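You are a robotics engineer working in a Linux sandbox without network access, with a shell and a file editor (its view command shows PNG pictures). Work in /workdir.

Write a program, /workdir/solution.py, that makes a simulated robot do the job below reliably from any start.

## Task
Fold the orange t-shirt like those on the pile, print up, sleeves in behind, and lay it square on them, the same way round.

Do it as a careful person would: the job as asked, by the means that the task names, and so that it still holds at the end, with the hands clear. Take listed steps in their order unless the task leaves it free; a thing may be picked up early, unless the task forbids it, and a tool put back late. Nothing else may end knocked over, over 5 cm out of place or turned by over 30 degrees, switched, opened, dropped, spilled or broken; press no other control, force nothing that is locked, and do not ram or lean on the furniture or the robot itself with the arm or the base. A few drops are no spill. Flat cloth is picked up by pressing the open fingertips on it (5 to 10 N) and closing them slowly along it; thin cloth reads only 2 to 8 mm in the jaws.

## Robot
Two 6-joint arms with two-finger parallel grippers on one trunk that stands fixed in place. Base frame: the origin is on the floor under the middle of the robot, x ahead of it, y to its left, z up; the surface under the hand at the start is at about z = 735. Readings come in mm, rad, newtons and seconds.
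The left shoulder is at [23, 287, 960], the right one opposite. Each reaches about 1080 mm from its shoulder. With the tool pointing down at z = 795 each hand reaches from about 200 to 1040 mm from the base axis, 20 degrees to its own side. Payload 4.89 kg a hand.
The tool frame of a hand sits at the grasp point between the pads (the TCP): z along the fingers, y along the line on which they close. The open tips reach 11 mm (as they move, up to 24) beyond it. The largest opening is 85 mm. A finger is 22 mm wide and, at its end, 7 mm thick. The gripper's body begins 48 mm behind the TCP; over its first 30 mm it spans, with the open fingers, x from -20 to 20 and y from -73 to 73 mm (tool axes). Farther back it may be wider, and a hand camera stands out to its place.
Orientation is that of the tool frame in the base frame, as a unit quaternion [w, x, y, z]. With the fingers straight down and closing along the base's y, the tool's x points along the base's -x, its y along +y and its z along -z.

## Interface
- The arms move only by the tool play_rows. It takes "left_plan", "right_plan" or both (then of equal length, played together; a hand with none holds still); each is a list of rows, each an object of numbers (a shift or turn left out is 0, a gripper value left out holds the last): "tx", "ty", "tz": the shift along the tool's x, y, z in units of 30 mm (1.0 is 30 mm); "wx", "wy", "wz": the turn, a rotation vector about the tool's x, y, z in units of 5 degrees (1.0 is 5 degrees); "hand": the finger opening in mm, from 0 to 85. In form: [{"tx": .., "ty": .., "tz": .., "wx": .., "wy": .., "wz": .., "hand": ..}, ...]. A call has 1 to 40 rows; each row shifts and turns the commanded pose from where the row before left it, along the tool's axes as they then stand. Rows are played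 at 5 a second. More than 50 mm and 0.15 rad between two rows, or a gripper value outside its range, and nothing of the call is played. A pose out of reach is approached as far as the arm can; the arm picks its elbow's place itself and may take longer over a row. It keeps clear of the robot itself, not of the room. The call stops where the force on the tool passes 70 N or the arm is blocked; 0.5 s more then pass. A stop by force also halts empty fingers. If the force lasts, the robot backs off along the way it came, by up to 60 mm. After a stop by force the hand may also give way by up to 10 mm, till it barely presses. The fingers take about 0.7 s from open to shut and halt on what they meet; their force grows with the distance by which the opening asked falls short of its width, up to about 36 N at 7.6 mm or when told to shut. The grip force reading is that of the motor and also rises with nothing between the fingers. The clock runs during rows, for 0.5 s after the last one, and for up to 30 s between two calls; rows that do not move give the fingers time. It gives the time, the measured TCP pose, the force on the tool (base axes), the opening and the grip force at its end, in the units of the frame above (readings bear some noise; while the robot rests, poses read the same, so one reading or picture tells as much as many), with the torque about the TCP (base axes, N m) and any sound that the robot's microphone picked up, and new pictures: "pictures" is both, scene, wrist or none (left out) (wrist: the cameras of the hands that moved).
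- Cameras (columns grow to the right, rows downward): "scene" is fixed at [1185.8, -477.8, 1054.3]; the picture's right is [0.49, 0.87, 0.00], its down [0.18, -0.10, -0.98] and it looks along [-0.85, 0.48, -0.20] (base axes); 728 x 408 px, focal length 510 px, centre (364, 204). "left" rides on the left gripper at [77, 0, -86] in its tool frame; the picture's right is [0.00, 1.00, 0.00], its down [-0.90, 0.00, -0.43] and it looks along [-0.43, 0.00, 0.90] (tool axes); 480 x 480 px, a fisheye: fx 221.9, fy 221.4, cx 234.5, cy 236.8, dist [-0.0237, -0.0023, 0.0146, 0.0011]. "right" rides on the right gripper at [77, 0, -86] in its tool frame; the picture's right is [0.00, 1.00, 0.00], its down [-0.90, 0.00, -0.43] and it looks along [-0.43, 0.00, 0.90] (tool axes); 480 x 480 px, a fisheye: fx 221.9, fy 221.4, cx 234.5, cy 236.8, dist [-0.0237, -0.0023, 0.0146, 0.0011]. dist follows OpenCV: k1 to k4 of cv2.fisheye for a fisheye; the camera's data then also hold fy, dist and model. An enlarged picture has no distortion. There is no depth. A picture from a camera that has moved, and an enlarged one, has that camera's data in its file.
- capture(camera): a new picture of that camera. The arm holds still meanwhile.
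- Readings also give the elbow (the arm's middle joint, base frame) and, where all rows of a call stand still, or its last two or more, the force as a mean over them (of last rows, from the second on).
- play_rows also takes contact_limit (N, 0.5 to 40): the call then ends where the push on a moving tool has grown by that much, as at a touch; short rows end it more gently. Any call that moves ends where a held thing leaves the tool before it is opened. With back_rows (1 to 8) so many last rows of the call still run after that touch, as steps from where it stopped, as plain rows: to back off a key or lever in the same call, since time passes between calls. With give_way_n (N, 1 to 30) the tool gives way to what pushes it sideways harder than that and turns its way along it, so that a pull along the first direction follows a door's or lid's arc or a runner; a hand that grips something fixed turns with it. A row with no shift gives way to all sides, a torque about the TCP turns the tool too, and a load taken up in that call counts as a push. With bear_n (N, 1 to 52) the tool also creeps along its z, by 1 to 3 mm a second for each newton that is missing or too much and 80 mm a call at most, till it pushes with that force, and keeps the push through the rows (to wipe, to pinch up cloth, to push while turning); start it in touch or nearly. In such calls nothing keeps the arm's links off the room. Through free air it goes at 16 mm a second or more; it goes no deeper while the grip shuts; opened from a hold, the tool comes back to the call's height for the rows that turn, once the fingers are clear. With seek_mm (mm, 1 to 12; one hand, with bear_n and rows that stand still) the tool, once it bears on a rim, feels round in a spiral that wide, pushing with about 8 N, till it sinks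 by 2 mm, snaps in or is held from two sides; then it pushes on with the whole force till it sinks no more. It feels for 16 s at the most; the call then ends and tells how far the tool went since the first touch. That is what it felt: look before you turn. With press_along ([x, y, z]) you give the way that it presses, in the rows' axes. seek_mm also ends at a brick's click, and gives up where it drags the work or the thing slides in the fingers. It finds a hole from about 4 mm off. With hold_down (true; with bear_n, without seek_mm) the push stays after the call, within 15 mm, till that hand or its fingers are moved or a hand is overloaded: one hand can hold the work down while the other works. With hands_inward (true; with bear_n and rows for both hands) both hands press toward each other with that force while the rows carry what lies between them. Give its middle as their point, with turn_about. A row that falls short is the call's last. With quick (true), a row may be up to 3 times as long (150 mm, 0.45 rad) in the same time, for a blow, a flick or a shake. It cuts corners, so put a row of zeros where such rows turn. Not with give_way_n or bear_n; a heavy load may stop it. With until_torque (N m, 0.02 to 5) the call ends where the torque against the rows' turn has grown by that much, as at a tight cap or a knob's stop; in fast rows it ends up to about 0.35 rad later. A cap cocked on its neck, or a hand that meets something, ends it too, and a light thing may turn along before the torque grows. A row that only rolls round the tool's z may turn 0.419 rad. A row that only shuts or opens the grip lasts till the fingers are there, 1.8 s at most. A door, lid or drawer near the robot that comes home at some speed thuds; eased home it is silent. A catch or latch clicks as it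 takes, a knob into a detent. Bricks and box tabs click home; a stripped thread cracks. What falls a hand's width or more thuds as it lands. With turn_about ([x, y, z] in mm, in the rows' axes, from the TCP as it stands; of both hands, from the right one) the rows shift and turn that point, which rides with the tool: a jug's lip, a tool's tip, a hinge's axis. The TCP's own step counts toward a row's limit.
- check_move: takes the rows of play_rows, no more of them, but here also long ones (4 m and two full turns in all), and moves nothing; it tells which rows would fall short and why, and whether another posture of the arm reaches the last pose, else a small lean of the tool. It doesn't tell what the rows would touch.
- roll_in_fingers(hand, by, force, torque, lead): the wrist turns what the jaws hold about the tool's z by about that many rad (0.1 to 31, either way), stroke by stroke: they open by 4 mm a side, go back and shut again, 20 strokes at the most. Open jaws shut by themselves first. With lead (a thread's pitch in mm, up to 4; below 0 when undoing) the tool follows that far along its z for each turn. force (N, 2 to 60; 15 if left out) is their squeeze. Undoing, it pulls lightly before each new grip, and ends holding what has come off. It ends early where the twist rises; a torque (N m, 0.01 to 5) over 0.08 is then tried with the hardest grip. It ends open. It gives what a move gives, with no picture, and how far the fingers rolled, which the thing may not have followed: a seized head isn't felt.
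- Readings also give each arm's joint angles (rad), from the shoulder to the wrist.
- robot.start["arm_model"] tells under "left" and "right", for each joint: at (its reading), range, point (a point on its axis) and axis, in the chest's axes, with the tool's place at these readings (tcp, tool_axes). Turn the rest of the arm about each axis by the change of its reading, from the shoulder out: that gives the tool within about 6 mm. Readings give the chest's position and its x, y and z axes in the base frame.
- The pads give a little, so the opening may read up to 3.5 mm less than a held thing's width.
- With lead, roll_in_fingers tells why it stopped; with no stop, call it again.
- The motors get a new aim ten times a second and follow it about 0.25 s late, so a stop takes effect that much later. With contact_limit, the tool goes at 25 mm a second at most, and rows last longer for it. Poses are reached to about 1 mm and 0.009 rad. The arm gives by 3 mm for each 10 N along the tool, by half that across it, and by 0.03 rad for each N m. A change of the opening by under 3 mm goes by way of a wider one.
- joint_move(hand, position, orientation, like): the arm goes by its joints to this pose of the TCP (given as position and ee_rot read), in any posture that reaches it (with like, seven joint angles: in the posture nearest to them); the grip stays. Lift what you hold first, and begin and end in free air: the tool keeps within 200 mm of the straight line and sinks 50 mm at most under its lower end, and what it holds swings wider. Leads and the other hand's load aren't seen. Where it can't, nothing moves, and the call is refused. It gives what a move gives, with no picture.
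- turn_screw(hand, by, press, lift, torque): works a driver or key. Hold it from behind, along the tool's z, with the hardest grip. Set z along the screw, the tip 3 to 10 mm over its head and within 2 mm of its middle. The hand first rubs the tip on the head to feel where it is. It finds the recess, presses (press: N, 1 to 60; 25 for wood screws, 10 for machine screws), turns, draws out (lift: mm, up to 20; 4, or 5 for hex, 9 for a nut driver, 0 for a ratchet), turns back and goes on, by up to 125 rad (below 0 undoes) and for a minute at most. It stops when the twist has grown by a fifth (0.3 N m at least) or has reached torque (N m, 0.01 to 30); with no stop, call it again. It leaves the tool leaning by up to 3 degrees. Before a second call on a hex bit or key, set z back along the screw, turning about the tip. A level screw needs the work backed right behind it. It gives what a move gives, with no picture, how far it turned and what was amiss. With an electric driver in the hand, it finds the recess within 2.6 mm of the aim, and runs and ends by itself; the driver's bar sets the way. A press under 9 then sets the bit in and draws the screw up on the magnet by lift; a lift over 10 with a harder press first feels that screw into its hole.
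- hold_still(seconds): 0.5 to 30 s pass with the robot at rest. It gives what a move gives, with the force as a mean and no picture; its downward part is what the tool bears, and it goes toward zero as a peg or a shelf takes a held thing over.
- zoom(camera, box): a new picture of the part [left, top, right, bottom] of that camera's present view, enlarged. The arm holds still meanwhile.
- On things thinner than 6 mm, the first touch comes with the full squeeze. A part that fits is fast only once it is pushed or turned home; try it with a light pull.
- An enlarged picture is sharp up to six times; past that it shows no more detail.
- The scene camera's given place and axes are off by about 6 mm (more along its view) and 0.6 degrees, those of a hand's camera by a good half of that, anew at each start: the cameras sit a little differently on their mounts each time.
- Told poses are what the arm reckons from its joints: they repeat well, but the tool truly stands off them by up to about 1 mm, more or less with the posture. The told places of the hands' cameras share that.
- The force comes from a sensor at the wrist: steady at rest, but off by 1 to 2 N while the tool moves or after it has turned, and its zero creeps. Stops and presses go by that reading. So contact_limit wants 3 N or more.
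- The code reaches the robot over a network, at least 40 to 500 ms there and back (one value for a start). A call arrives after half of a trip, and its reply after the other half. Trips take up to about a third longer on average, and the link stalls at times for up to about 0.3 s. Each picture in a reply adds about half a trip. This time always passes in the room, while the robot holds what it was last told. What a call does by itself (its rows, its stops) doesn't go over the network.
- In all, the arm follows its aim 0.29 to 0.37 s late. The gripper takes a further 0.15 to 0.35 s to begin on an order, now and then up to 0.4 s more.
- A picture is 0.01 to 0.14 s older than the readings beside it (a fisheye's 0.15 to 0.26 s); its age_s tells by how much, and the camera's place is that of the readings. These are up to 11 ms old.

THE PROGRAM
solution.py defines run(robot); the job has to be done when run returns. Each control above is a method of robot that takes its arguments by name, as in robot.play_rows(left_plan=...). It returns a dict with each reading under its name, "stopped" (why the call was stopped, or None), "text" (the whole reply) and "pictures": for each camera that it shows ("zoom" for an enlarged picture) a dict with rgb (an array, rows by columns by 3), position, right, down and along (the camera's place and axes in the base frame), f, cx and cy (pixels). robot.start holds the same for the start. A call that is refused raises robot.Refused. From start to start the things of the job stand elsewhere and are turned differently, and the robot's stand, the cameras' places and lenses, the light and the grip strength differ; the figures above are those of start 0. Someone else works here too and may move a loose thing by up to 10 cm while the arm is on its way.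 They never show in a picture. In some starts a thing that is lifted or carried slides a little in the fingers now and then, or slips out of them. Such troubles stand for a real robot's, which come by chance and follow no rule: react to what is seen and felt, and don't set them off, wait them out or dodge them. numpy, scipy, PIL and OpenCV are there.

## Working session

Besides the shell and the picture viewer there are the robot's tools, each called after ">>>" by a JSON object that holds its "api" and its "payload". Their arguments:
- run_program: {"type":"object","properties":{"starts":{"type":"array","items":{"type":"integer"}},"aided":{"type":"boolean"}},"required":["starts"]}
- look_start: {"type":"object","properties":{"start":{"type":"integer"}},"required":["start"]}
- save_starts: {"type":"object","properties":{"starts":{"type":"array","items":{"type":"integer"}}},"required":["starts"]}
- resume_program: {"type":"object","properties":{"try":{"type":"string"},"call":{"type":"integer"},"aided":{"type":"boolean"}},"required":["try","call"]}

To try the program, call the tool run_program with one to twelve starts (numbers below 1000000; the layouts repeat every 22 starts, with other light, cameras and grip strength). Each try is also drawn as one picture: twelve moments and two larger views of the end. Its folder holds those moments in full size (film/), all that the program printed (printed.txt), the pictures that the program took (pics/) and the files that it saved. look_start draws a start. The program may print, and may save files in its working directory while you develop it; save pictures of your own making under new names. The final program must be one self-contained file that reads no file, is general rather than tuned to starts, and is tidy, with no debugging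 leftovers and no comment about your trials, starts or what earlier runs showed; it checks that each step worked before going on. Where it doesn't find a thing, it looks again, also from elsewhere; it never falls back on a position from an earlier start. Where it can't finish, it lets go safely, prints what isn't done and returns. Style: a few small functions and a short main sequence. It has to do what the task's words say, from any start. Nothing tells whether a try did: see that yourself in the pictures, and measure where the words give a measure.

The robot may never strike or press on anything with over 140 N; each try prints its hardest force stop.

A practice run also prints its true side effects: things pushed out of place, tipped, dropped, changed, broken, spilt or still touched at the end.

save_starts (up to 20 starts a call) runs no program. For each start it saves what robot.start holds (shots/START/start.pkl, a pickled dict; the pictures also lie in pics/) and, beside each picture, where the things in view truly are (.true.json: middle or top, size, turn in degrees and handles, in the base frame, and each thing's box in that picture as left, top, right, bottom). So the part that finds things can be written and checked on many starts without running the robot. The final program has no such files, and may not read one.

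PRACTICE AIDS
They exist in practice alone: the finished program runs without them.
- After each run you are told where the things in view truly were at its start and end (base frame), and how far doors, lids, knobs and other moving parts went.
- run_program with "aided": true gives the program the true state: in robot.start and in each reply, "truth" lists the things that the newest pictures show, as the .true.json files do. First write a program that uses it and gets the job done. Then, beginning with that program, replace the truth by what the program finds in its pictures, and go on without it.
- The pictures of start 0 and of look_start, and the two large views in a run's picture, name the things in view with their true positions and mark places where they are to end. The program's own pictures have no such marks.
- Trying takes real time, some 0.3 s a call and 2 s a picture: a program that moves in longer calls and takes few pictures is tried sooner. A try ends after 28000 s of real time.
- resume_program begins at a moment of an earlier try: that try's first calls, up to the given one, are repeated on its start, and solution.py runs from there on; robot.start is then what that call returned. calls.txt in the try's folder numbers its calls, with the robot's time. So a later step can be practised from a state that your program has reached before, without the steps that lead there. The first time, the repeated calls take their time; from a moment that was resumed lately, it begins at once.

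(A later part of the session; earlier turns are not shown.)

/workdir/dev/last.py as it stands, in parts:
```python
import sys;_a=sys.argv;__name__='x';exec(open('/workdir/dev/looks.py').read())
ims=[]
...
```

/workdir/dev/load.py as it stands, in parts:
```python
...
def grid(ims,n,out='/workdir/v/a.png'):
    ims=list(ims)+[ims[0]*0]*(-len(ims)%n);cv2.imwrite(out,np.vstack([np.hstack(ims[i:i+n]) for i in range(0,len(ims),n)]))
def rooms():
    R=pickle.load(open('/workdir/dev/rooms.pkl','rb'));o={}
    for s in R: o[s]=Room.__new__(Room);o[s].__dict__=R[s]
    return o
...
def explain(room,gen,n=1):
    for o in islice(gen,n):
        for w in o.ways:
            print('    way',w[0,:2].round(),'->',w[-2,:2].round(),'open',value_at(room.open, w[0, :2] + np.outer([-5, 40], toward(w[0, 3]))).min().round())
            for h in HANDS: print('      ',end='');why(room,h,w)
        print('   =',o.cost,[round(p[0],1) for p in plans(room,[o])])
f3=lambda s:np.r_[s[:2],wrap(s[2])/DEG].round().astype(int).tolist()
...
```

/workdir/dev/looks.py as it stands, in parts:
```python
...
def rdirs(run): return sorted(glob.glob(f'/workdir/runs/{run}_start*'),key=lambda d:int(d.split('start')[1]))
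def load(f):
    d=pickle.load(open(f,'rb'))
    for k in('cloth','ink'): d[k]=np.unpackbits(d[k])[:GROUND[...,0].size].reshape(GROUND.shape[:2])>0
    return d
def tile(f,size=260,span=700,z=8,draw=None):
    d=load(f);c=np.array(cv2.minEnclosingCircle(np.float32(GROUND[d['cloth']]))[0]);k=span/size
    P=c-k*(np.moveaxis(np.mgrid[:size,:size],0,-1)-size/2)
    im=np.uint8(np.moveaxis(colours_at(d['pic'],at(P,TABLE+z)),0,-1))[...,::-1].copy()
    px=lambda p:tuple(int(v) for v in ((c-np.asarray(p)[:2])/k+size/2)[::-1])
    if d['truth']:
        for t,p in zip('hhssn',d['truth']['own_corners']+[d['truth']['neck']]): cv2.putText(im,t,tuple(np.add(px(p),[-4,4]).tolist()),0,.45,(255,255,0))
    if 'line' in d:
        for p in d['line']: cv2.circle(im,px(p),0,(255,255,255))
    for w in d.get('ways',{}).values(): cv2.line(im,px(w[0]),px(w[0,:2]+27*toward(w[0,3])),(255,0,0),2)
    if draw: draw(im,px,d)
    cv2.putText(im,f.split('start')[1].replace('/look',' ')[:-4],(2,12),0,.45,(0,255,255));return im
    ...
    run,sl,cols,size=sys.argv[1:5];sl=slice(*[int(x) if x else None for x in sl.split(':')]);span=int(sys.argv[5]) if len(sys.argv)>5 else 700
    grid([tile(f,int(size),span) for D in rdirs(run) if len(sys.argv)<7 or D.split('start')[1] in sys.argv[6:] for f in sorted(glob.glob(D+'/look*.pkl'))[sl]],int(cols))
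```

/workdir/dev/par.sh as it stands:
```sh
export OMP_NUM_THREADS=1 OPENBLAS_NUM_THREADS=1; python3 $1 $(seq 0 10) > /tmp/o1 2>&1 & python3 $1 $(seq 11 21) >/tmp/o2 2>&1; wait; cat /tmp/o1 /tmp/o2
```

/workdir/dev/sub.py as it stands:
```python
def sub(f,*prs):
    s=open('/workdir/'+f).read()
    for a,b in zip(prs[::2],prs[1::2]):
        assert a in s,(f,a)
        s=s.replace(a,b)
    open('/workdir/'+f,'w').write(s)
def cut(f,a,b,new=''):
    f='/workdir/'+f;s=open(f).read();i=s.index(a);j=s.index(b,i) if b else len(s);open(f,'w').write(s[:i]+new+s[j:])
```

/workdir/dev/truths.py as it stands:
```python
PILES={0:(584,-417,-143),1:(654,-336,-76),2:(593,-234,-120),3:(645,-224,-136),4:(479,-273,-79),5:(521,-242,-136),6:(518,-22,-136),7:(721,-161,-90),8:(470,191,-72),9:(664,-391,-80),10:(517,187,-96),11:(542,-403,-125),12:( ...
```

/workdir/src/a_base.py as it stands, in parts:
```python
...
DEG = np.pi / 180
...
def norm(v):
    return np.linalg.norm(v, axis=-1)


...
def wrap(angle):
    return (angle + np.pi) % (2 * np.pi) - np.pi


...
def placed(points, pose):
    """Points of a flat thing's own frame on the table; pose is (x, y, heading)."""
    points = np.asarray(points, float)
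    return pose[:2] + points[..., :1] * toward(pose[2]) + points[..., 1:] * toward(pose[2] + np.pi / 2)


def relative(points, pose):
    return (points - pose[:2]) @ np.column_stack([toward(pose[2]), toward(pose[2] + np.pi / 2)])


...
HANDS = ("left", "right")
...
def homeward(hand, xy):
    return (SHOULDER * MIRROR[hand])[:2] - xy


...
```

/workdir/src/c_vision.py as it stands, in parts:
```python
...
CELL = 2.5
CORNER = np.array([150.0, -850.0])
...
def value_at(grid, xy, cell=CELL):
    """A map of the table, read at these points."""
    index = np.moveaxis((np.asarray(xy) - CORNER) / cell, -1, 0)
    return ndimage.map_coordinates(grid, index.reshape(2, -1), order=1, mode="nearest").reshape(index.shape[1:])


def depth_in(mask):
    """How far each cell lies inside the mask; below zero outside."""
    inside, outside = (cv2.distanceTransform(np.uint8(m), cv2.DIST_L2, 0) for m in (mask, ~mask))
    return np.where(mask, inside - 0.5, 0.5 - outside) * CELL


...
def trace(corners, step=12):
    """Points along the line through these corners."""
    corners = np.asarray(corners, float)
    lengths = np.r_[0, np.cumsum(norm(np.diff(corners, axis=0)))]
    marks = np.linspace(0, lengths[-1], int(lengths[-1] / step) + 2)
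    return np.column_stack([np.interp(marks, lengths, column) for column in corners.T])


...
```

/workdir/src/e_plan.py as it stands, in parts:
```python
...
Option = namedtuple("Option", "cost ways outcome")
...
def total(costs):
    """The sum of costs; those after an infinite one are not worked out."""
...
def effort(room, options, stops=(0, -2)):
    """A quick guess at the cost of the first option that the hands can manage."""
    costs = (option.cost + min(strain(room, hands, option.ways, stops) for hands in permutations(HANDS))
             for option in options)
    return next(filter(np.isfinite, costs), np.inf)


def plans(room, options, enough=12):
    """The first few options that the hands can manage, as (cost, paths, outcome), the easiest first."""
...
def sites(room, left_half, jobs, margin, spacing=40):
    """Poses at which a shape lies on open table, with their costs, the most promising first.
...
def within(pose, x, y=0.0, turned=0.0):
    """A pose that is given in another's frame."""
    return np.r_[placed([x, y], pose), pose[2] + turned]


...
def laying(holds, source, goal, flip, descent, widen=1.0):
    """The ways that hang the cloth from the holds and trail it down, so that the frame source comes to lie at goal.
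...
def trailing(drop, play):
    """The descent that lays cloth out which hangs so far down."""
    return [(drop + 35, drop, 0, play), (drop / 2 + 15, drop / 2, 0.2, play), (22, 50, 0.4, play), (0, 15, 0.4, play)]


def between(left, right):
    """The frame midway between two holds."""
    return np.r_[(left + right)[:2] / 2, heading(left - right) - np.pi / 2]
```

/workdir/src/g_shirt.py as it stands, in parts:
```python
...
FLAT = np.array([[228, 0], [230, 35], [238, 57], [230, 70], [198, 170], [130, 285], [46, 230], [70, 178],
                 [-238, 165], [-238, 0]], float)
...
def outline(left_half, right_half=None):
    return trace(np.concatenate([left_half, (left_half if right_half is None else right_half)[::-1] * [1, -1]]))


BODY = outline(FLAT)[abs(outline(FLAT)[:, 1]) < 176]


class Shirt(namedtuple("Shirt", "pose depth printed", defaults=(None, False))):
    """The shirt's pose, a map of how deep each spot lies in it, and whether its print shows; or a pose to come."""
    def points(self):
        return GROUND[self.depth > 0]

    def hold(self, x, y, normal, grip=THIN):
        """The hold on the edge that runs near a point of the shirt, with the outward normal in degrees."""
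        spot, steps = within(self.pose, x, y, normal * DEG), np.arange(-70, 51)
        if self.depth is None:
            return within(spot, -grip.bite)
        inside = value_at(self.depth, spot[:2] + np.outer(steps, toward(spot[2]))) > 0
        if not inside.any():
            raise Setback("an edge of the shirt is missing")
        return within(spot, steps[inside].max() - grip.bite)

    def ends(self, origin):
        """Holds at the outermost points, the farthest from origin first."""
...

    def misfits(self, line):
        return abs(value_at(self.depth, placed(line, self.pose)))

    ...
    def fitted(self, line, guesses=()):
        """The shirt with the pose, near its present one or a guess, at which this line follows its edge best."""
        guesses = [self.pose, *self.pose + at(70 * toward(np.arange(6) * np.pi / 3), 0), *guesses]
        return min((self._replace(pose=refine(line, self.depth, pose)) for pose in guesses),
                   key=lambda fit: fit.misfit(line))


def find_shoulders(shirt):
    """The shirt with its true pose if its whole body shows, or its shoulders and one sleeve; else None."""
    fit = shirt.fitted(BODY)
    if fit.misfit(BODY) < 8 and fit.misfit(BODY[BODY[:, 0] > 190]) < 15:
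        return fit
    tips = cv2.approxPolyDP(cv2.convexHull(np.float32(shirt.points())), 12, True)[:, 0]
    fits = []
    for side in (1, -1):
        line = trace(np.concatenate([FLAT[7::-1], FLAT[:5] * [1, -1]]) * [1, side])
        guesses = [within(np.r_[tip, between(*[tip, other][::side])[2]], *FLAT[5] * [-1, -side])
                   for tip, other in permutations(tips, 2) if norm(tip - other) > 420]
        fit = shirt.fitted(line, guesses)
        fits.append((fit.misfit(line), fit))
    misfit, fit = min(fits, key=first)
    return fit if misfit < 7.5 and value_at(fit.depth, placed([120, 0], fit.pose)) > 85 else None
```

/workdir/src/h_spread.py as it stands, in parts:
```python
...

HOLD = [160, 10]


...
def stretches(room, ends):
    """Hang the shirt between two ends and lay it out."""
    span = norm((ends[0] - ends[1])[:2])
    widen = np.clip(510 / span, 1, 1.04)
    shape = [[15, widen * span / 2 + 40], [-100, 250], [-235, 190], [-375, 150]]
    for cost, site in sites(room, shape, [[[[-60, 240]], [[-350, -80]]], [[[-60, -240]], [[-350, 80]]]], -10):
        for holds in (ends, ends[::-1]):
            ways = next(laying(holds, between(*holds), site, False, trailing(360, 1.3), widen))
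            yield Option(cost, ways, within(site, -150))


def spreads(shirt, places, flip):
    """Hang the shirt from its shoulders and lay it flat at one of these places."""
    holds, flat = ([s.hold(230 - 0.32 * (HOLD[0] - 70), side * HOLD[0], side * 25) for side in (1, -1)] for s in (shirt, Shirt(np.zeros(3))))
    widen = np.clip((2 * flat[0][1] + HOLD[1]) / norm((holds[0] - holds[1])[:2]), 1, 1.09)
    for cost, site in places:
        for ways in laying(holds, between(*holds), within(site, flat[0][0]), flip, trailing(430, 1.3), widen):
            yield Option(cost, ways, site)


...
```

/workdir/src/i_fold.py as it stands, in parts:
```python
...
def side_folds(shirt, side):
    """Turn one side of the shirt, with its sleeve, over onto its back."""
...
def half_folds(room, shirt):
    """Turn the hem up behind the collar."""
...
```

```bash
cd /workdir && python3 - <<'E'
import sys;sys.path.insert(0,'dev')
from sub import *
sub('src/g_shirt.py',
'BODY = outline(FLAT)[abs(outline(FLAT)[:, 1]) < 176]\n',
'BODY = outline(FLAT)[abs(outline(FLAT)[:, 1]) < 176]\nLOWER_HALF = BODY[BODY[:, 0] < -30]\n',
'np.arange(-70, 51)','np.arange(-110, 51)',
'''    def misfits(self, line):''','''    def corners(self):
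        return cv2.approxPolyDP(cv2.convexHull(np.float32(self.points())), 12, True)[:, 0]

    def misfits(self, line):''')
cut('src/g_shirt.py','def find_shoulders',None,'''def find_hem(shirt):
    """The shirt with its true pose if its lower half lies flat; else None."""
    guesses = [within(between(*pair), -FLAT[-1, 0]) for pair in permutations(shirt.corners(), 2)
               if 240 < norm(pair[0] - pair[1]) < 380]
    fit = shirt.fitted(LOWER_HALF, guesses)
    return fit if fit.misfit(LOWER_HALF) < 5.5 and value_at(fit.depth, placed([-90, 0], fit.pose)) > 120 else None


def find_shoulders(shirt):
    """The shirt with its true pose if its shoulders and one sleeve lie flat; else None."""
    fits = []
    for side in (1, -1):
        line = trace(np.concatenate([FLAT[7::-1], FLAT[:5] * [1, -1]]) * [1, side])
        guesses = [within(np.r_[tip, between(*[tip, other][::side])[2]], *FLAT[5] * [-1, -side])
                   for tip, other in permutations(shirt.corners(), 2) if norm(tip - other) > 420]
        fit = shirt.fitted(line, guesses)
        fits.append((fit.misfit(line), fit))
    misfit, fit = min(fits, key=first)
    return fit if misfit < 7.5 and value_at(fit.depth, placed([120, 0], fit.pose)) > 85 else None


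''')
E
cat > /tmp/g4.py <<'E'
__name__='x';exec(open('/workdir/dev/looks.py').read())
rows=[]
for run in sys.argv[1:]:
  for D in rdirs(run):
    for f in sorted(glob.glob(D+'/look*.pkl')):
        d=load(f);sh=Shirt(d['pose'],depth_in(d['cloth']));t=d['truth']
        if not t or d['cloth'].sum()*CELL**2<84000: continue
        C=np.array(t['own_corners'])[:,:2];N=np.array(t['neck'][:2])
        guesses = [within(between(*pair), -FLAT[-1, 0]) for pair in permutations(sh.corners(), 2) if 240 < norm(pair[0] - pair[1]) < 380]
        fit=sh.fitted(LOWER_HALF,guesses);H=placed([[-238,165],[-238,-165]],fit.pose)
        e=min(norm(H-C[:2]).max(),norm(H[::-1]-C[:2]).max())
        b=fit.fitted(BODY)
        r=dict(f=f,hem=fit.misfit(LOWER_HALF),hd=float(value_at(fit.depth, placed([-90, 0], fit.pose))),he=e,body=b.misfit(BODY),p95=np.percentile(b.misfits(BODY),95),bmax=b.misfits(BODY).max(),neck=relative(N,b.pose),S=relative(C[2:],b.pose),bpose=b.pose)
        k=find_shoulders(sh)
        if k: r['sh']=relative(N,k.pose)-[228,0];r['spose']=k.pose
        rows.append(r)
pickle.dump(rows,open('/tmp/rows.pkl','wb'))
nm=lambda r:r['f'].split('runs/0')[1].replace('_start','_').replace('/look',':')[:-4]
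print('HEM',*[f"{r['hem']:.1f}/{r['hd']:.0f}/{r['he']:.0f}" for r in sorted(rows,key=lambda r:r['hem']) if r['hem']<11])
for r in sorted(rows,key=lambda r:r['p95']):
    if r['p95']<30: print(nm(r),f"{r['body']:.1f} {r['p95']:.0f} {r['bmax']:.0f}",r['neck'].round(),r['S'].round().ravel())
print('SH',*[f"{nm(r)}{r['sh'].round().astype(int).tolist()}" for r in rows if 'sh' in r])
E
python3 /tmp/g4.py 039 040
```

```text
HEM 1.5/148/17 1.7/148/6 1.7/148/17 1.7/148/18 1.8/148/7 2.0/147/16 2.1/146/8 2.1/149/6 2.1/147/16 2.2/146/14 2.2/147/15 2.3/148/13 2.3/148/8 2.4/149/9 2.4/147/5 2.4/149/15 2.4/148/16 2.5/149/18 2.5/148/14 2.5/149/13 2.5/147/340 2.6/148/11 2.6/149/11 2.6/146/8 2.7/149/24 2.7/147/19 2.7/148/15 2.7/149/16 2.7/150/16 2.8/149/7 2.8/148/11 2.8/147/6 2.8/147/6 2.8/149/15 2.8/148/9 2.8/147/12 2.9/148/17 2.9/147/16 2.9/148/15 2.9/147/7 2.9/148/12 3.0/148/6 3.0/147/6 3.0/150/17 3.0/150/47 3.0/147/12 3.1/148/16 3.1/146/10 3.1/148/17 3.2/147/11 3.2/148/11 3.2/147/19 3.2/148/13 3.2/150/17 3.2/148/14 3.2/148/45 3.2/150/17 3.3/148/14 3.3/146/11 3.3/146/10 3.4/151/21 3.4/147/9 3.5/148/17 3.5/149/18 3.6/148/21 3.6/145/12 3.6/148/19 3.7/149/21 3.7/149/12 3.7/146/12 3.7/147/9 3.7/145/10 3.8/147/11 4.0/146/8 4.4/147/11 4.6/150/39 4.8/147/31 4.8/148/22 5.0/147/10 5.5/147/12 5.5/150/9 5.5/147/11 6.2/148/57 6.4/65/57 6.4/108/13 6.5/149/72 6.6/115/12 7.1/99/330 7.2/147/51 7.4/93/26 7.8/63/38 8.2/148/42 8.4/100/75 8.5/47/450 8.6/50/456 9.0/127/423 9.2/77/13 9.6/118/474 9.6/84/363 9.8/115/332 9.8/113/163 9.8/61/16 9.9/62/14 9.9/116/193 9.9/110/373 9.9/115/125 10.0/112/164 10.0/142/32 10.0/113/234 10.1/75/33 10.1/95/54 10.3/98/73 10.3/111/171 10.3/100/72 10.3/110/170 10.4/109/116 10.5/117/331 10.5/109/155 10.6/115/142 10.6/132/495 10.6/109/155 10.7/123/327 10.8/112/197 10.9/112/195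 10.9/111/128 11.0/113/146 11.0/90/301 11.0/114/144
40_9:0221 3.9 9 11 [215.   2.] [ 136.  256.  100. -243.]
40_7:0469 3.8 9 11 [237.  -9.] [ 140.  208.  134. -259.]
40_7:0472 3.5 9 13 [237.  -9.] [ 139.  208.  134. -259.]
40_5:0261 3.8 10 19 [223.   9.] [ 109.  225.   94. -165.]
40_9:0226 4.2 10 13 [214.   4.] [ 135.  257.  100. -241.]
40_5:0204 3.6 10 15 [233.  11.] [ 125.  181.  134. -182.]
40_8:0410 3.4 11 18 [232.   1.] [  85. -125.   81.  205.]
40_8:0210 3.1 11 16 [235.  13.] [  93.  151.  113. -172.]
40_1:0382 3.9 11 15 [234.  24.] [  91.  258.  130. -178.]
40_1:0460 4.4 12 21 [232.  11.] [  92.  243.  119. -174.]
39_7:0204 3.3 14 19 [229.  14.] [  78.  226.  131. -251.]
40_20:0334 4.3 14 16 [231.   6.] [  84.  203.  116. -232.]
39_10:0251 4.0 14 18 [230.   5.] [  92.  217.  134. -257.]
40_20:0330 4.5 14 16 [231.   5.] [  85.  202.  115. -233.]
39_7:0221 3.8 16 20 [230.  12.] [  80.  225.  130. -253.]
40_7:0236 4.5 16 24 [227.   4.] [  78.  169.  132. -263.]
39_10:0204 4.4 16 19 [227.   3.] [  87.  220.  138. -245.]
40_7:0432 6.5 16 18 [241. -14.] [ 128.  243.  109. -242.]
39_6:0491 5.1 17 20 [230.  -2.] [ 144.  254.  138. -266.]
39_7:0367 5.8 18 29 [231.  -9.] [ 126.  254.   97. -222.]
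40_1:0421 5.4 18 23 [233.  -3.] [ 123.  247.  112. -178.]
39_7:0403 6.5 20 25 [229. -12.] [ 150.  251.   80. -234.]
39_10:0338 7.4 20 23 [227.  -6.] [  99.  215.  128. -256.]
39_10:0295 7.9 20 24 [219.   4.] [  86.  219.  121. -246.]
39_7:0439 6.4 21 29 [229. -10.] [ 132.  252.   87. -226.]
39_6:0453 4.7 21 23 [232.   9.] [ 108.  216.  128. -260.]
40_0:0195 4.6 21 32 [227.  -5.] [  96.  172.  102. -185.]
39_7:0332 5.4 22 26 [229.   0.] [ 130.  259.  110. -239.]
39_6:0565 8.2 23 26 [221.  -3.] [ 148.  258.  123. -193.]
40_0:0381 5.3 28 40 [222.   2.] [ 114.  185.  107. -139.]
40_5:0504 6.8 29 37 [217.   6.] [ 127.  176.  125. -179.]
40_8:0255 8.2 29 40 [183.  21.] [ 105.  152.  120. -196.]
SH 39_0:0213[11, -9] 39_0:0227[11, -10] 39_0:0300[2, -5] 39_0:0304[2, -5] 39_1:0151[9, 8] 39_1:0154[7, 6] 39_1:0189[-2, 12] 39_1:0256[6, -9] 39_1:0259[4, -9] 39_1:0297[2, 2] 39_1:0333[2, 3] 39_1:0369[6, -4] 39_1:0405[-10, -14] 39_2:0188[9, -3] 39_2:0203[10, -4] 39_2:0277[0, 4] 39_2:0279[0, 2] 39_4:0236[-21, 59] 39_4:0272[3, -30] 39_4:0309[10, 36] 39_4:0346[11, 39] 39_4:0422[2, 9] 39_4:0425[2, 10] 39_6:0186[-12, 89] 39_6:0394[3, -7] 39_6:0396[3, -7] 39_6:0453[11, -10] 39_6:0491[11, -19] 39_6:0528[17, 17] 39_6:0565[3, 25] 39_7:0142[6, 1] 39_7:0145[6, 0] 39_7:0204[2, -8] 39_7:0221[4, -9] 39_7:0292[5, -10] 39_7:0296[5, -10] 39_7:0332[11, -25] 39_7:0367[13, 6] 39_7:0403[15, 14] 39_7:0439[13, 8] 39_8:0140[0, -1] 39_8:0143[1, -1] 39_8:0334[0, -1] 39_8:0337[0, -1] 39_8:0524[17, -28] 39_10:0151[1, 2] 39_10:0154[1, 2] 39_10:0204[7, -27] 39_10:0251[6, -16] 39_10:0295[8, -28] 39_10:0338[7, -25] 39_10:0381[8, -45] 39_10:0454[-2, 5] 39_12:0377[4, -23] 39_12:0432[9, -25] 39_12:0493[7, -52] 39_15:0133[0, 7] 39_15:0136[-1, 5] 39_15:0366[3, 8] 39_15:0369[2, 6] 39_15:0404[-1, 20] 39_18:0143[1, 0] 39_18:0146[1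, 0] 39_18:0267[-70, -81] 39_18:0300[2, -22] 39_18:0303[2, -23] 39_21:0151[3, 2] 39_21:0155[2, 0] 39_21:0374[1, 12] 39_21:0416[1, 10] 39_21:0456[0, 10] 39_21:0499[0, 8] 40_0:0152[1, -5] 40_0:0297[1, -5] 40_0:0479[12, 3] 40_0:0565[7, -2] 40_1:0143[10, 6] 40_1:0341[8, -8] 40_1:0382[9, 11] 40_1:0421[10, 22] 40_1:0495[5, -9] 40_3:0215[2, 5] 40_3:0309[1, -1] 40_3:0441[0, -2] 40_3:0571[6, 4] 40_5:0160[5, -13] 40_5:0322[-41, 129] 40_5:0462[0, -10] 40_7:0173[7, -3] 40_7:0236[3, -12] 40_7:0283[-23, 131] 40_7:0396[13, 14] 40_7:0432[6, 7] 40_7:0469[9, -26] 40_7:0472[10, -27] 40_7:0505[6, -23] 40_8:0164[7, -4] 40_8:0369[6, 0] 40_8:0580[4, -3] 40_9:0158[11, 7] 40_9:0221[-7, 21] 40_9:0226[-6, 24] 40_12:0190[-45, 164] 40_12:0326[-50, -181] 40_12:0535[4, -2] 40_13:0160[7, -12] 40_16:0237[2, 2] 40_16:0301[-37, 15] 40_16:0376[-2, 1] 40_16:0447[-4, 2] 40_20:0208[-27, 214] 40_20:0244[3, -3] 40_20:0291[-3, 2] 40_20:0330[3, -23] 40_20:0334[3, -22]
```

```bash
cd /workdir && python3 - <<'E'
import sys;sys.path.insert(0,'dev')
from sub import *
sub('src/h_spread.py','HOLD = [160, 10]\n','''# Where one of the two hands takes the shirt to spread it (x, y, normal), and how far it then hangs down.
Edge = namedtuple("Edge", "x y normal drop")
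SHOULDERS, HEM = Edge(204, 150, 25, 430), Edge(-238, -146, 180, 465)
''')
cut('src/h_spread.py','def spreads(',None,'''def spreads(shirt, edges, places, flip):
    """Hang the shirt from one of these edges and lay it flat at one of these places."""
    for (cost, site), (x, y, normal, drop) in product(places, edges):
        holds, flat = ([s.hold(x, side * y, side * normal) for side in (1, -1)] for s in (shirt, Shirt(site)))
        widen = np.clip((span(flat) + 8) / span(holds), 1, 1.09)
        for ways in laying(holds, between(*holds), between(*flat), flip, trailing(drop, 1.3), widen):
            yield Option(cost, ways, site)


def folding_places(room):
    """Poses of the flat shirt at which the hands can make all its folds, with their costs."""
    def costs(shirt):
        yield effort(room, side_folds(shirt, -1))
        yield effort(room, side_folds(shirt, 1))
        yield effort(room, half_folds(room, shirt))
        lays = [effort(room, spreads(shirt, [edge], [(0, shirt.pose)], False), [-2]) for edge in (SHOULDERS, HEM)]
        yield min(lays) + min(max(lays), 5)

    side = np.array([[[90, 228], [90, -8]], [[-155, 141], [-155, 40]]])
    hem = np.array([[-211, 66], [-20, 66]])
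    jobs = [side, side * [1, -1], [[[180, 150]] * 2, [[180, -150]] * 2], [hem, hem * [1, -1]]]
    places = []
    for cost, site in islice(sites(room, [*FLAT[:6], [15, 245], *FLAT[7:]], jobs, -25, 20), 300):
        places.append((cost + total(costs(Shirt(site))), site))
    return sorted((place for place in places if place[0] < np.inf), key=first)[:60]


def sideways_spreads(room, shirt, edges):
    """Lay the shirt where the hands can change sides, and so get it print down to where it can be folded."""
    def finish(site, flip):
        options = spreads(Shirt(site), [HEM], room.places[:6], flip)
        return min(map(first, plans(room, options, 1)), default=np.inf)

    for cost, site in sites(room, FLAT[[2, 4, 5, 7, 8]] * 0.9, [[[[-211, 146]], [[-211, -146]]]], -30):
        for flip in (False, True):
            for option in spreads(shirt, edges, [(cost, site)] * int(abs(np.cos(site[2])) < 0.7), flip):
                if effort(room, spreads(Shirt(site), [HEM], [(0, site)], False)) < np.inf and plans(room, [option], 1):
                    yield option._replace(cost=cost + finish(site, shirt.printed != flip))


''')
sub('src/h_spread.py','''    span = norm((ends[0] - ends[1])[:2])
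    widen = np.clip(510 / span, 1, 1.04)
    shape = [[15, widen * span / 2 + 40]''','''    widen = np.clip(510 / span(ends), 1, 1.04)
    shape = [[15, widen * span(ends) / 2 + 40]''')
sub('src/e_plan.py','def between(left, right):','''def span(holds):
    return norm((holds[0] - holds[1])[:2])


def between(left, right):''')
E
cat > /tmp/f5.py <<'E'
exec(open('/workdir/dev/load.py').read());R=rooms()
for s in map(int,sys.argv[1:]):
    r=R[s];t=time.time();P=r.places=folding_places(r);pickle.dump(P,open(f'/tmp/P{s}.pkl','wb'))
    best={}
    for c,p in P: best.setdefault(int(round(wrap(p[2])/DEG/45))*45,[]).append(c)
    sh=Shirt(P[0][1]);o=[]
    for e in (SHOULDERS,HEM):
        for flip in (False,True):
            c=plans(r,spreads(sh,[e],P,flip),4);o.append(f'{c[0][0]:.0f}' if c else '-')
    t=time.time();c=plans(r,sideways_spreads(r,sh._replace(printed=True),[SHOULDERS,HEM]),3)
    print(s,len(P),round(P[0][0]),f3(P[0][1]),{k:(round(v[0]),len(v)) for k,v in sorted(best.items())},o,'side',c and (round(c[0][0]),f3(c[0][2])),f'{time.time()-t:.0f}s',flush=True)
E
timeout 570 sh dev/par.sh /tmp/f5.py || cat /tmp/o1 /tmp/o2
```

```text
0 60 15 [810, -130, -102] {-90: (15, 5), 0: (15, 49), 45: (17, 6)} ['-', '-', '21', '24'] side (30, [790, -150, -120]) 19s
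1 60 2 [730, 10, 12] {-180: (5, 1), -90: (5, 1), 0: (2, 47), 45: (4, 1), 90: (4, 10)} ['3', '6', '6', '8'] side (12, [710, 90, 66]) 8s
2 20 17 [790, -10, 120] {-45: (27, 1), 0: (21, 17), 90: (19, 1), 135: (17, 1)} ['-', '-', '-', '-'] side [] 15s
3 26 16 [850, 30, -24] {-45: (16, 3), 0: (17, 23)} ['-', '-', '-', '-'] side [] 10s
4 60 1 [530, 70, 156] {-45: (3, 2), 0: (2, 27), 135: (1, 19), 180: (2, 12)} ['3', '3', '2', '3'] side (7, [790, -10, 48]) 6s
5 60 8 [770, -30, 114] {-135: (12, 2), -90: (12, 6), -45: (14, 5), 0: (11, 13), 45: (13, 2), 90: (8, 18), 135: (8, 14)} ['-', '-', '-', '-'] side [] 22s
6 60 8 [790, 150, 102] {-90: (10, 6), -45: (16, 1), 0: (13, 22), 90: (8, 31)} ['9', '15', '17', '-'] side (16, [830, -50, -72]) 43s
7 40 13 [830, 110, -6] {0: (13, 35), 90: (23, 5)} ['15', '30', '-', '-'] side [] 18s
8 16 15 [770, 290, 90] {90: (15, 16)} ['-', '-', '-', '-'] side [] 51s
9 60 3 [730, -30, 12] {-180: (7, 1), -90: (6, 3), -45: (7, 1), 0: (3, 32), 45: (7, 4), 90: (6, 5), 135: (7, 1), 180: (6, 13)} ['-', '-', '8', '11'] side (13, [730, -10, -72]) 5s
10 6 17 [810, 230, 84] {90: (17, 6)} ['21', '-', '-', '-'] side [] 57s
11 60 12 [810, -150, -102] {-90: (12, 13), 0: (12, 40), 45: (16, 7)} ['-', '-', '16', '20'] side (22, [750, -150, -132]) 27s
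12 60 8 [810, 50, 0] {-180: (11, 5), 0: (8, 51), 45: (15, 2), 180: (12, 2)} ['10', '15', '-', '16'] side [] 59s
13 60 5 [750, 30, 102] {-135: (9, 3), -90: (10, 2), -45: (7, 8), 0: (9, 4), 90: (5, 38), 135: (7, 5)} ['-', '-', '11', '11'] side (12, [730, -350, -120]) 25s
14 60 10 [790, 50, -18] {-45: (11, 30), 0: (10, 23), 90: (16, 4), 135: (10, 3)} ['12', '-', '-', '-'] side (20, [810, -430, -126]) 11s
15 60 11 [730, 110, 174] {-180: (12, 3), 0: (13, 16), 45: (15, 15), 90: (13, 19), 180: (11, 7)} ['16', '19', '13', '-'] side (18, [810, 150, 90]) 10s
16 60 11 [790, 50, -18] {-90: (14, 6), -45: (14, 23), 0: (11, 30), 135: (13, 1)} ['13', '-', '-', '-'] side (24, [830, -350, 48]) 9s
17 60 7 [790, -10, 114] {-135: (9, 6), -90: (11, 5), -45: (12, 4), 0: (10, 6), 45: (12, 2), 90: (8, 19), 135: (7, 18)} ['15', '12', '-', '-'] side (17, [750, -10, 48]) 23s
18 46 17 [810, 70, 102] {-45: (18, 13), 0: (20, 30), 90: (17, 3)} ['-', '21', '-', '-'] side (30, [810, -50, -72]) 31s
19 36 20 [830, -110, -12] {0: (20, 31), 45: (25, 5)} ['-', '-', '-', '-'] side [] 8s
20 60 0 [550, 30, 162] {-180: (0, 5), 0: (0, 11), 45: (1, 1), 135: (0, 12), 180: (0, 31)} ['1', '1', '1', '2'] side (5, [550, 90, 48]) 5s
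21 60 12 [790, 50, -180] {-180: (12, 13), -45: (19, 1), 0: (13, 37), 45: (16, 3), 180: (14, 6)} ['17', '16', '-', '-'] side (21, [770, 30, -72]) 5s
```

```bash
cd /workdir && cat > dev/maps.py <<'E'
exec(open('/workdir/dev/load.py').read());R=rooms();ims=[]
for s in map(int,sys.argv[1:]):
    r=R[s];im=np.zeros(r.open.shape+(3,),np.uint8);im[r.table>0]=(60,60,120);im[r.free>0]=(0,120,255);im[r.open>0]=(90,130,90)
    px=lambda p:np.int32((np.asarray(p)-CORNER)/CELL)[...,::-1]
    P=pickle.load(open(f'/tmp/P{s}.pkl','rb'));seen=[]
    for c,p in P:
        if all(abs(wrap(p[2]-a))>1 for a in seen) and len(seen)<2:
            cv2.polylines(im,[px(placed(outline(FLAT),p)).copy()],True,[(255,255,255),(0,255,255)][len(seen)],2);seen.append(p[2])
    for h in HANDS: cv2.circle(im,tuple(px(homeward(h,np.zeros(2))).tolist()),int(950/CELL),(255,128,0),1)
    im=im[::-1,::-1][20:460,200:800].copy();cv2.putText(im,str(s),(5,30),0,1,(255,255,255),2);ims.append(cv2.resize(im,None,fx=.62,fy=.62,interpolation=cv2.INTER_AREA))
grid(ims,5)
E
python3 dev/maps.py 0 2 3 5 6 7 8 10 11 12 14 16 18 19 21
```

```text
(no output)
```

View /workdir/v/a.png

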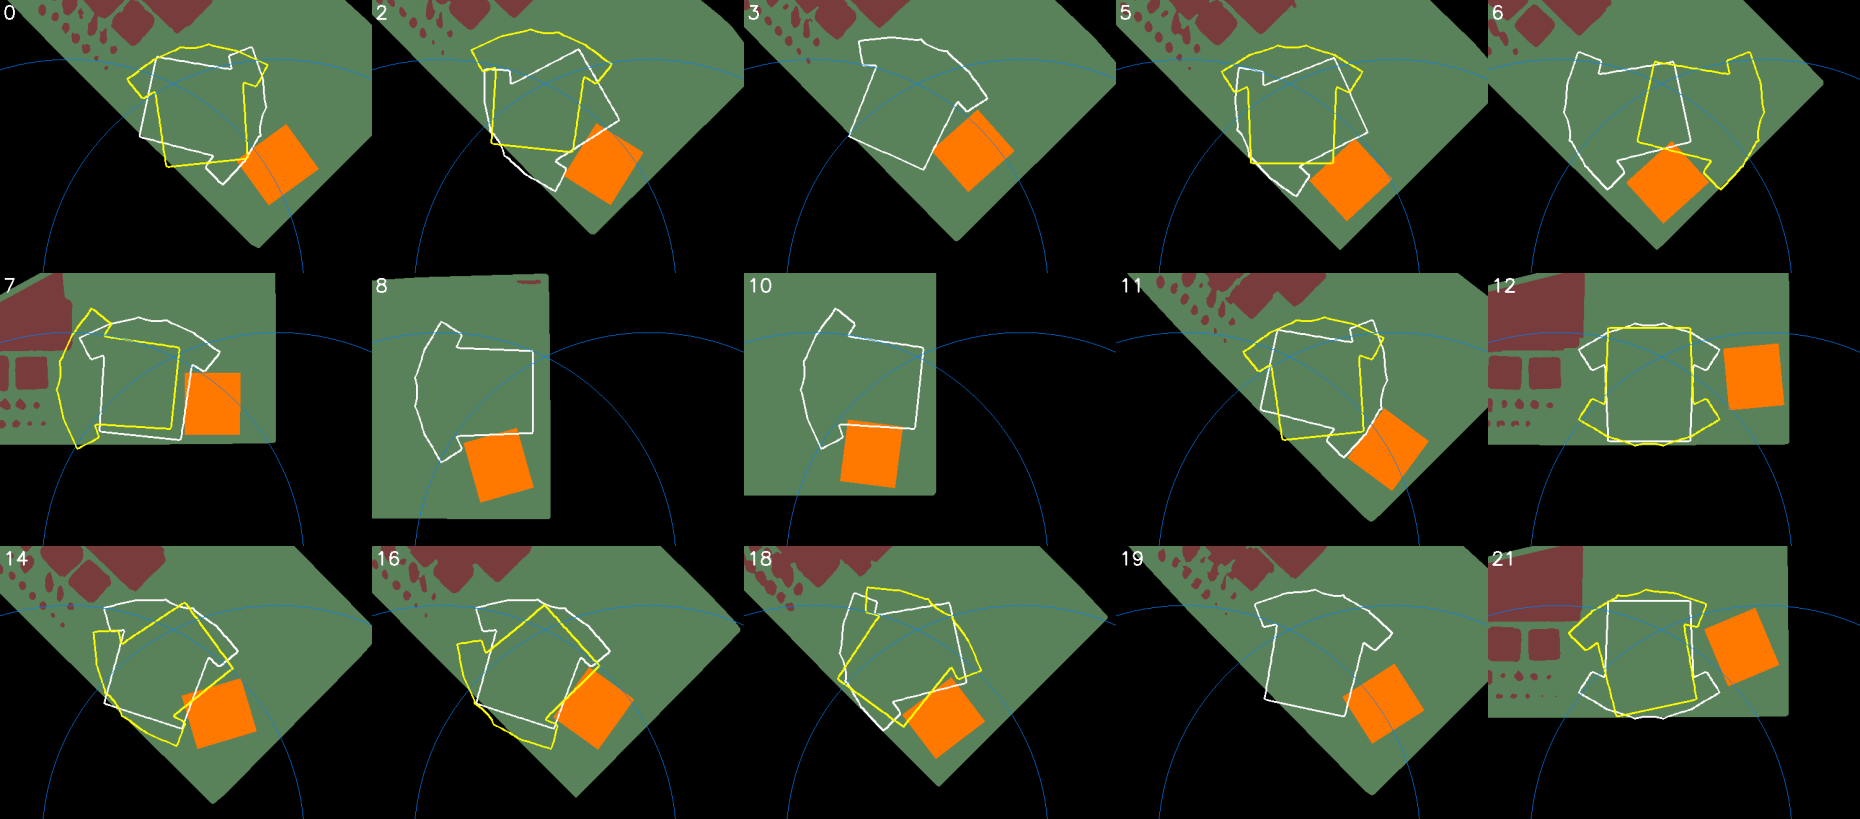

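```bash
cd /workdir && cat > /tmp/f6.py <<'E'
exec(open('/workdir/dev/load.py').read());R=rooms()
for s in map(int,sys.argv[1:]):
    r=R[s];P=pickle.load(open(f'/tmp/P{s}.pkl','rb'));sh=Shirt(P[0][1]);print('L',s,f3(sh.pose))
    for e in (SHOULDERS,HEM): explain(r,spreads(sh,[e],P,False))
E
python3 /tmp/f6.py 3 5 8 9 19 | sed 's/, / /g' | paste -sd' ' | sed -e 's/  */ /g' -e 's/ L /\nL /g' -e 's/ way/\n way/g'
```

```text
L 3 [850 30 -24]
 way [1070. 84.] -> [1072. 87.] open 61.0 left [0 164 240 240 240 240 240 28 6 0] False right [0 30 138 173 240 240 188 0 0 0] False
 way [ 958. -170.] -> [ 956. -173.] open 161.0 left [0 143 240 240 240 240 240 8 0 0] False right [27 240 240 240 240 240 240 234 174 240] True = 16.43630755125293 []
 way [598. -18.] -> [596. -21.] open 54.0 left [49 240 240 19 0 0 240 240 240 240] False right [44 240 240 240 72 94 240 240 240 240] True
 way [717. 249.] -> [718. 253.] open -13.0 left [0 240 240 27 0 0 240 240 240 240] False right [0 213 210 0 0 0 173 240 210 240] False = 16.43630755125293 []
L 5 [770 -30 114]
 way [570. 78.] -> [567. 76.] open -7.0 left [0 240 240 234 23 38 240 240 240 240] False right [0 240 240 240 240 240 240 240 240 240] False
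 way [824. 190.] -> [827. 192.] open 104.0 left [45 240 240 88 0 0 240 240 240 240] False right [15 220 240 240 221 239 240 153 107 177] True = 7.867106750738227 []
 way [ 989. -163.] -> [ 993. -162.] open 266.0 left [0 118 240 240 240 240 240 7 0 0] False right [26 236 240 190 96 125 240 211 143 240] True
 way [ 722. -282.] -> [ 719. -284.] open 30.0 left [0 240 240 240 240 240 240 148 58 100] False right [29 240 240 240 240 240 240 240 240 240] True = 7.867106750738227 []
L 8 [770 290 90]
 way [631. 470.] -> [627. 470.] open 111.0 left [60 240 240 240 240 240 240 240 240 240] True right [0 172 240 240 240 240 240 58 18 22] False
 way [909. 470.] -> [913. 470.] open 304.0 left [44 240 240 240 240 240 240 240 240 240] True right [0 0 0 55 197 222 31 0 0 0] False = 14.849196242985833 []
 way [916. 79.] -> [920. 79.] open 58.0 left [27 240 240 240 240 240 240 236 172 240] True right [13 102 2 0 0 0 0 193 132 240] False
 way [624. 79.] -> [620. 79.] open 29.0 left [18 240 240 240 240 240 240 240 240 240] True right [19 240 240 59 0 0 240 240 240 240] False = 14.849196242985833 []
L 9 [730 -30 12]
 way [877. 143.] -> [876. 147.] open 46.0 left [0 240 240 240 240 240 240 117 62 87] False right [0 240 240 240 239 237 240 119 66 98] False
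 way [ 934. -128.] -> [ 935. -132.] open 173.0 left [0 164 240 240 240 240 240 54 22 39] False right [27 240 240 240 240 240 240 240 180 240] True = 3.3244229690664073 []
 way [ 554. -217.] -> [ 555. -221.] open 59.0 left [52 240 240 100 0 0 240 240 240 238] False right [61 240 240 240 20 31 240 240 240 240] True
 way [493. 69.] -> [492. 73.] open 0.0 left [79 240 240 240 141 147 240 240 240 240] True right [80 240 240 141 0 0 240 240 240 240] False = 3.3244229690664073 [np.float64(7.9) np.float64(7.9)]
L 19 [830 -110 -12]
 way [1034. -12.] -> [1035. -8.] open 47.0 left [0 184 240 240 240 240 240 48 9 0] False right [0 142 240 240 240 240 240 25 9 2] False
 way [ 977. -283.] -> [ 976. -287.] open 245.0 left [0 12 164 240 240 240 240 0 0 0] False right [31 240 240 240 240 240 240 240 174 235] True = 20.097908816272014 []
 way [ 593. -209.] -> [ 592. -213.] open 26.0 left [24 240 216 0 0 0 208 240 240 240] False right [24 240 240 240 24 40 240 240 240 240] True
 way [654. 77.] -> [655. 81.] open -29.0 left [0 240 240 32 0 0 240 240 240 240] False right [0 240 240 53 0 0 240 240 240 240] False = 20.097908816272014 []
```

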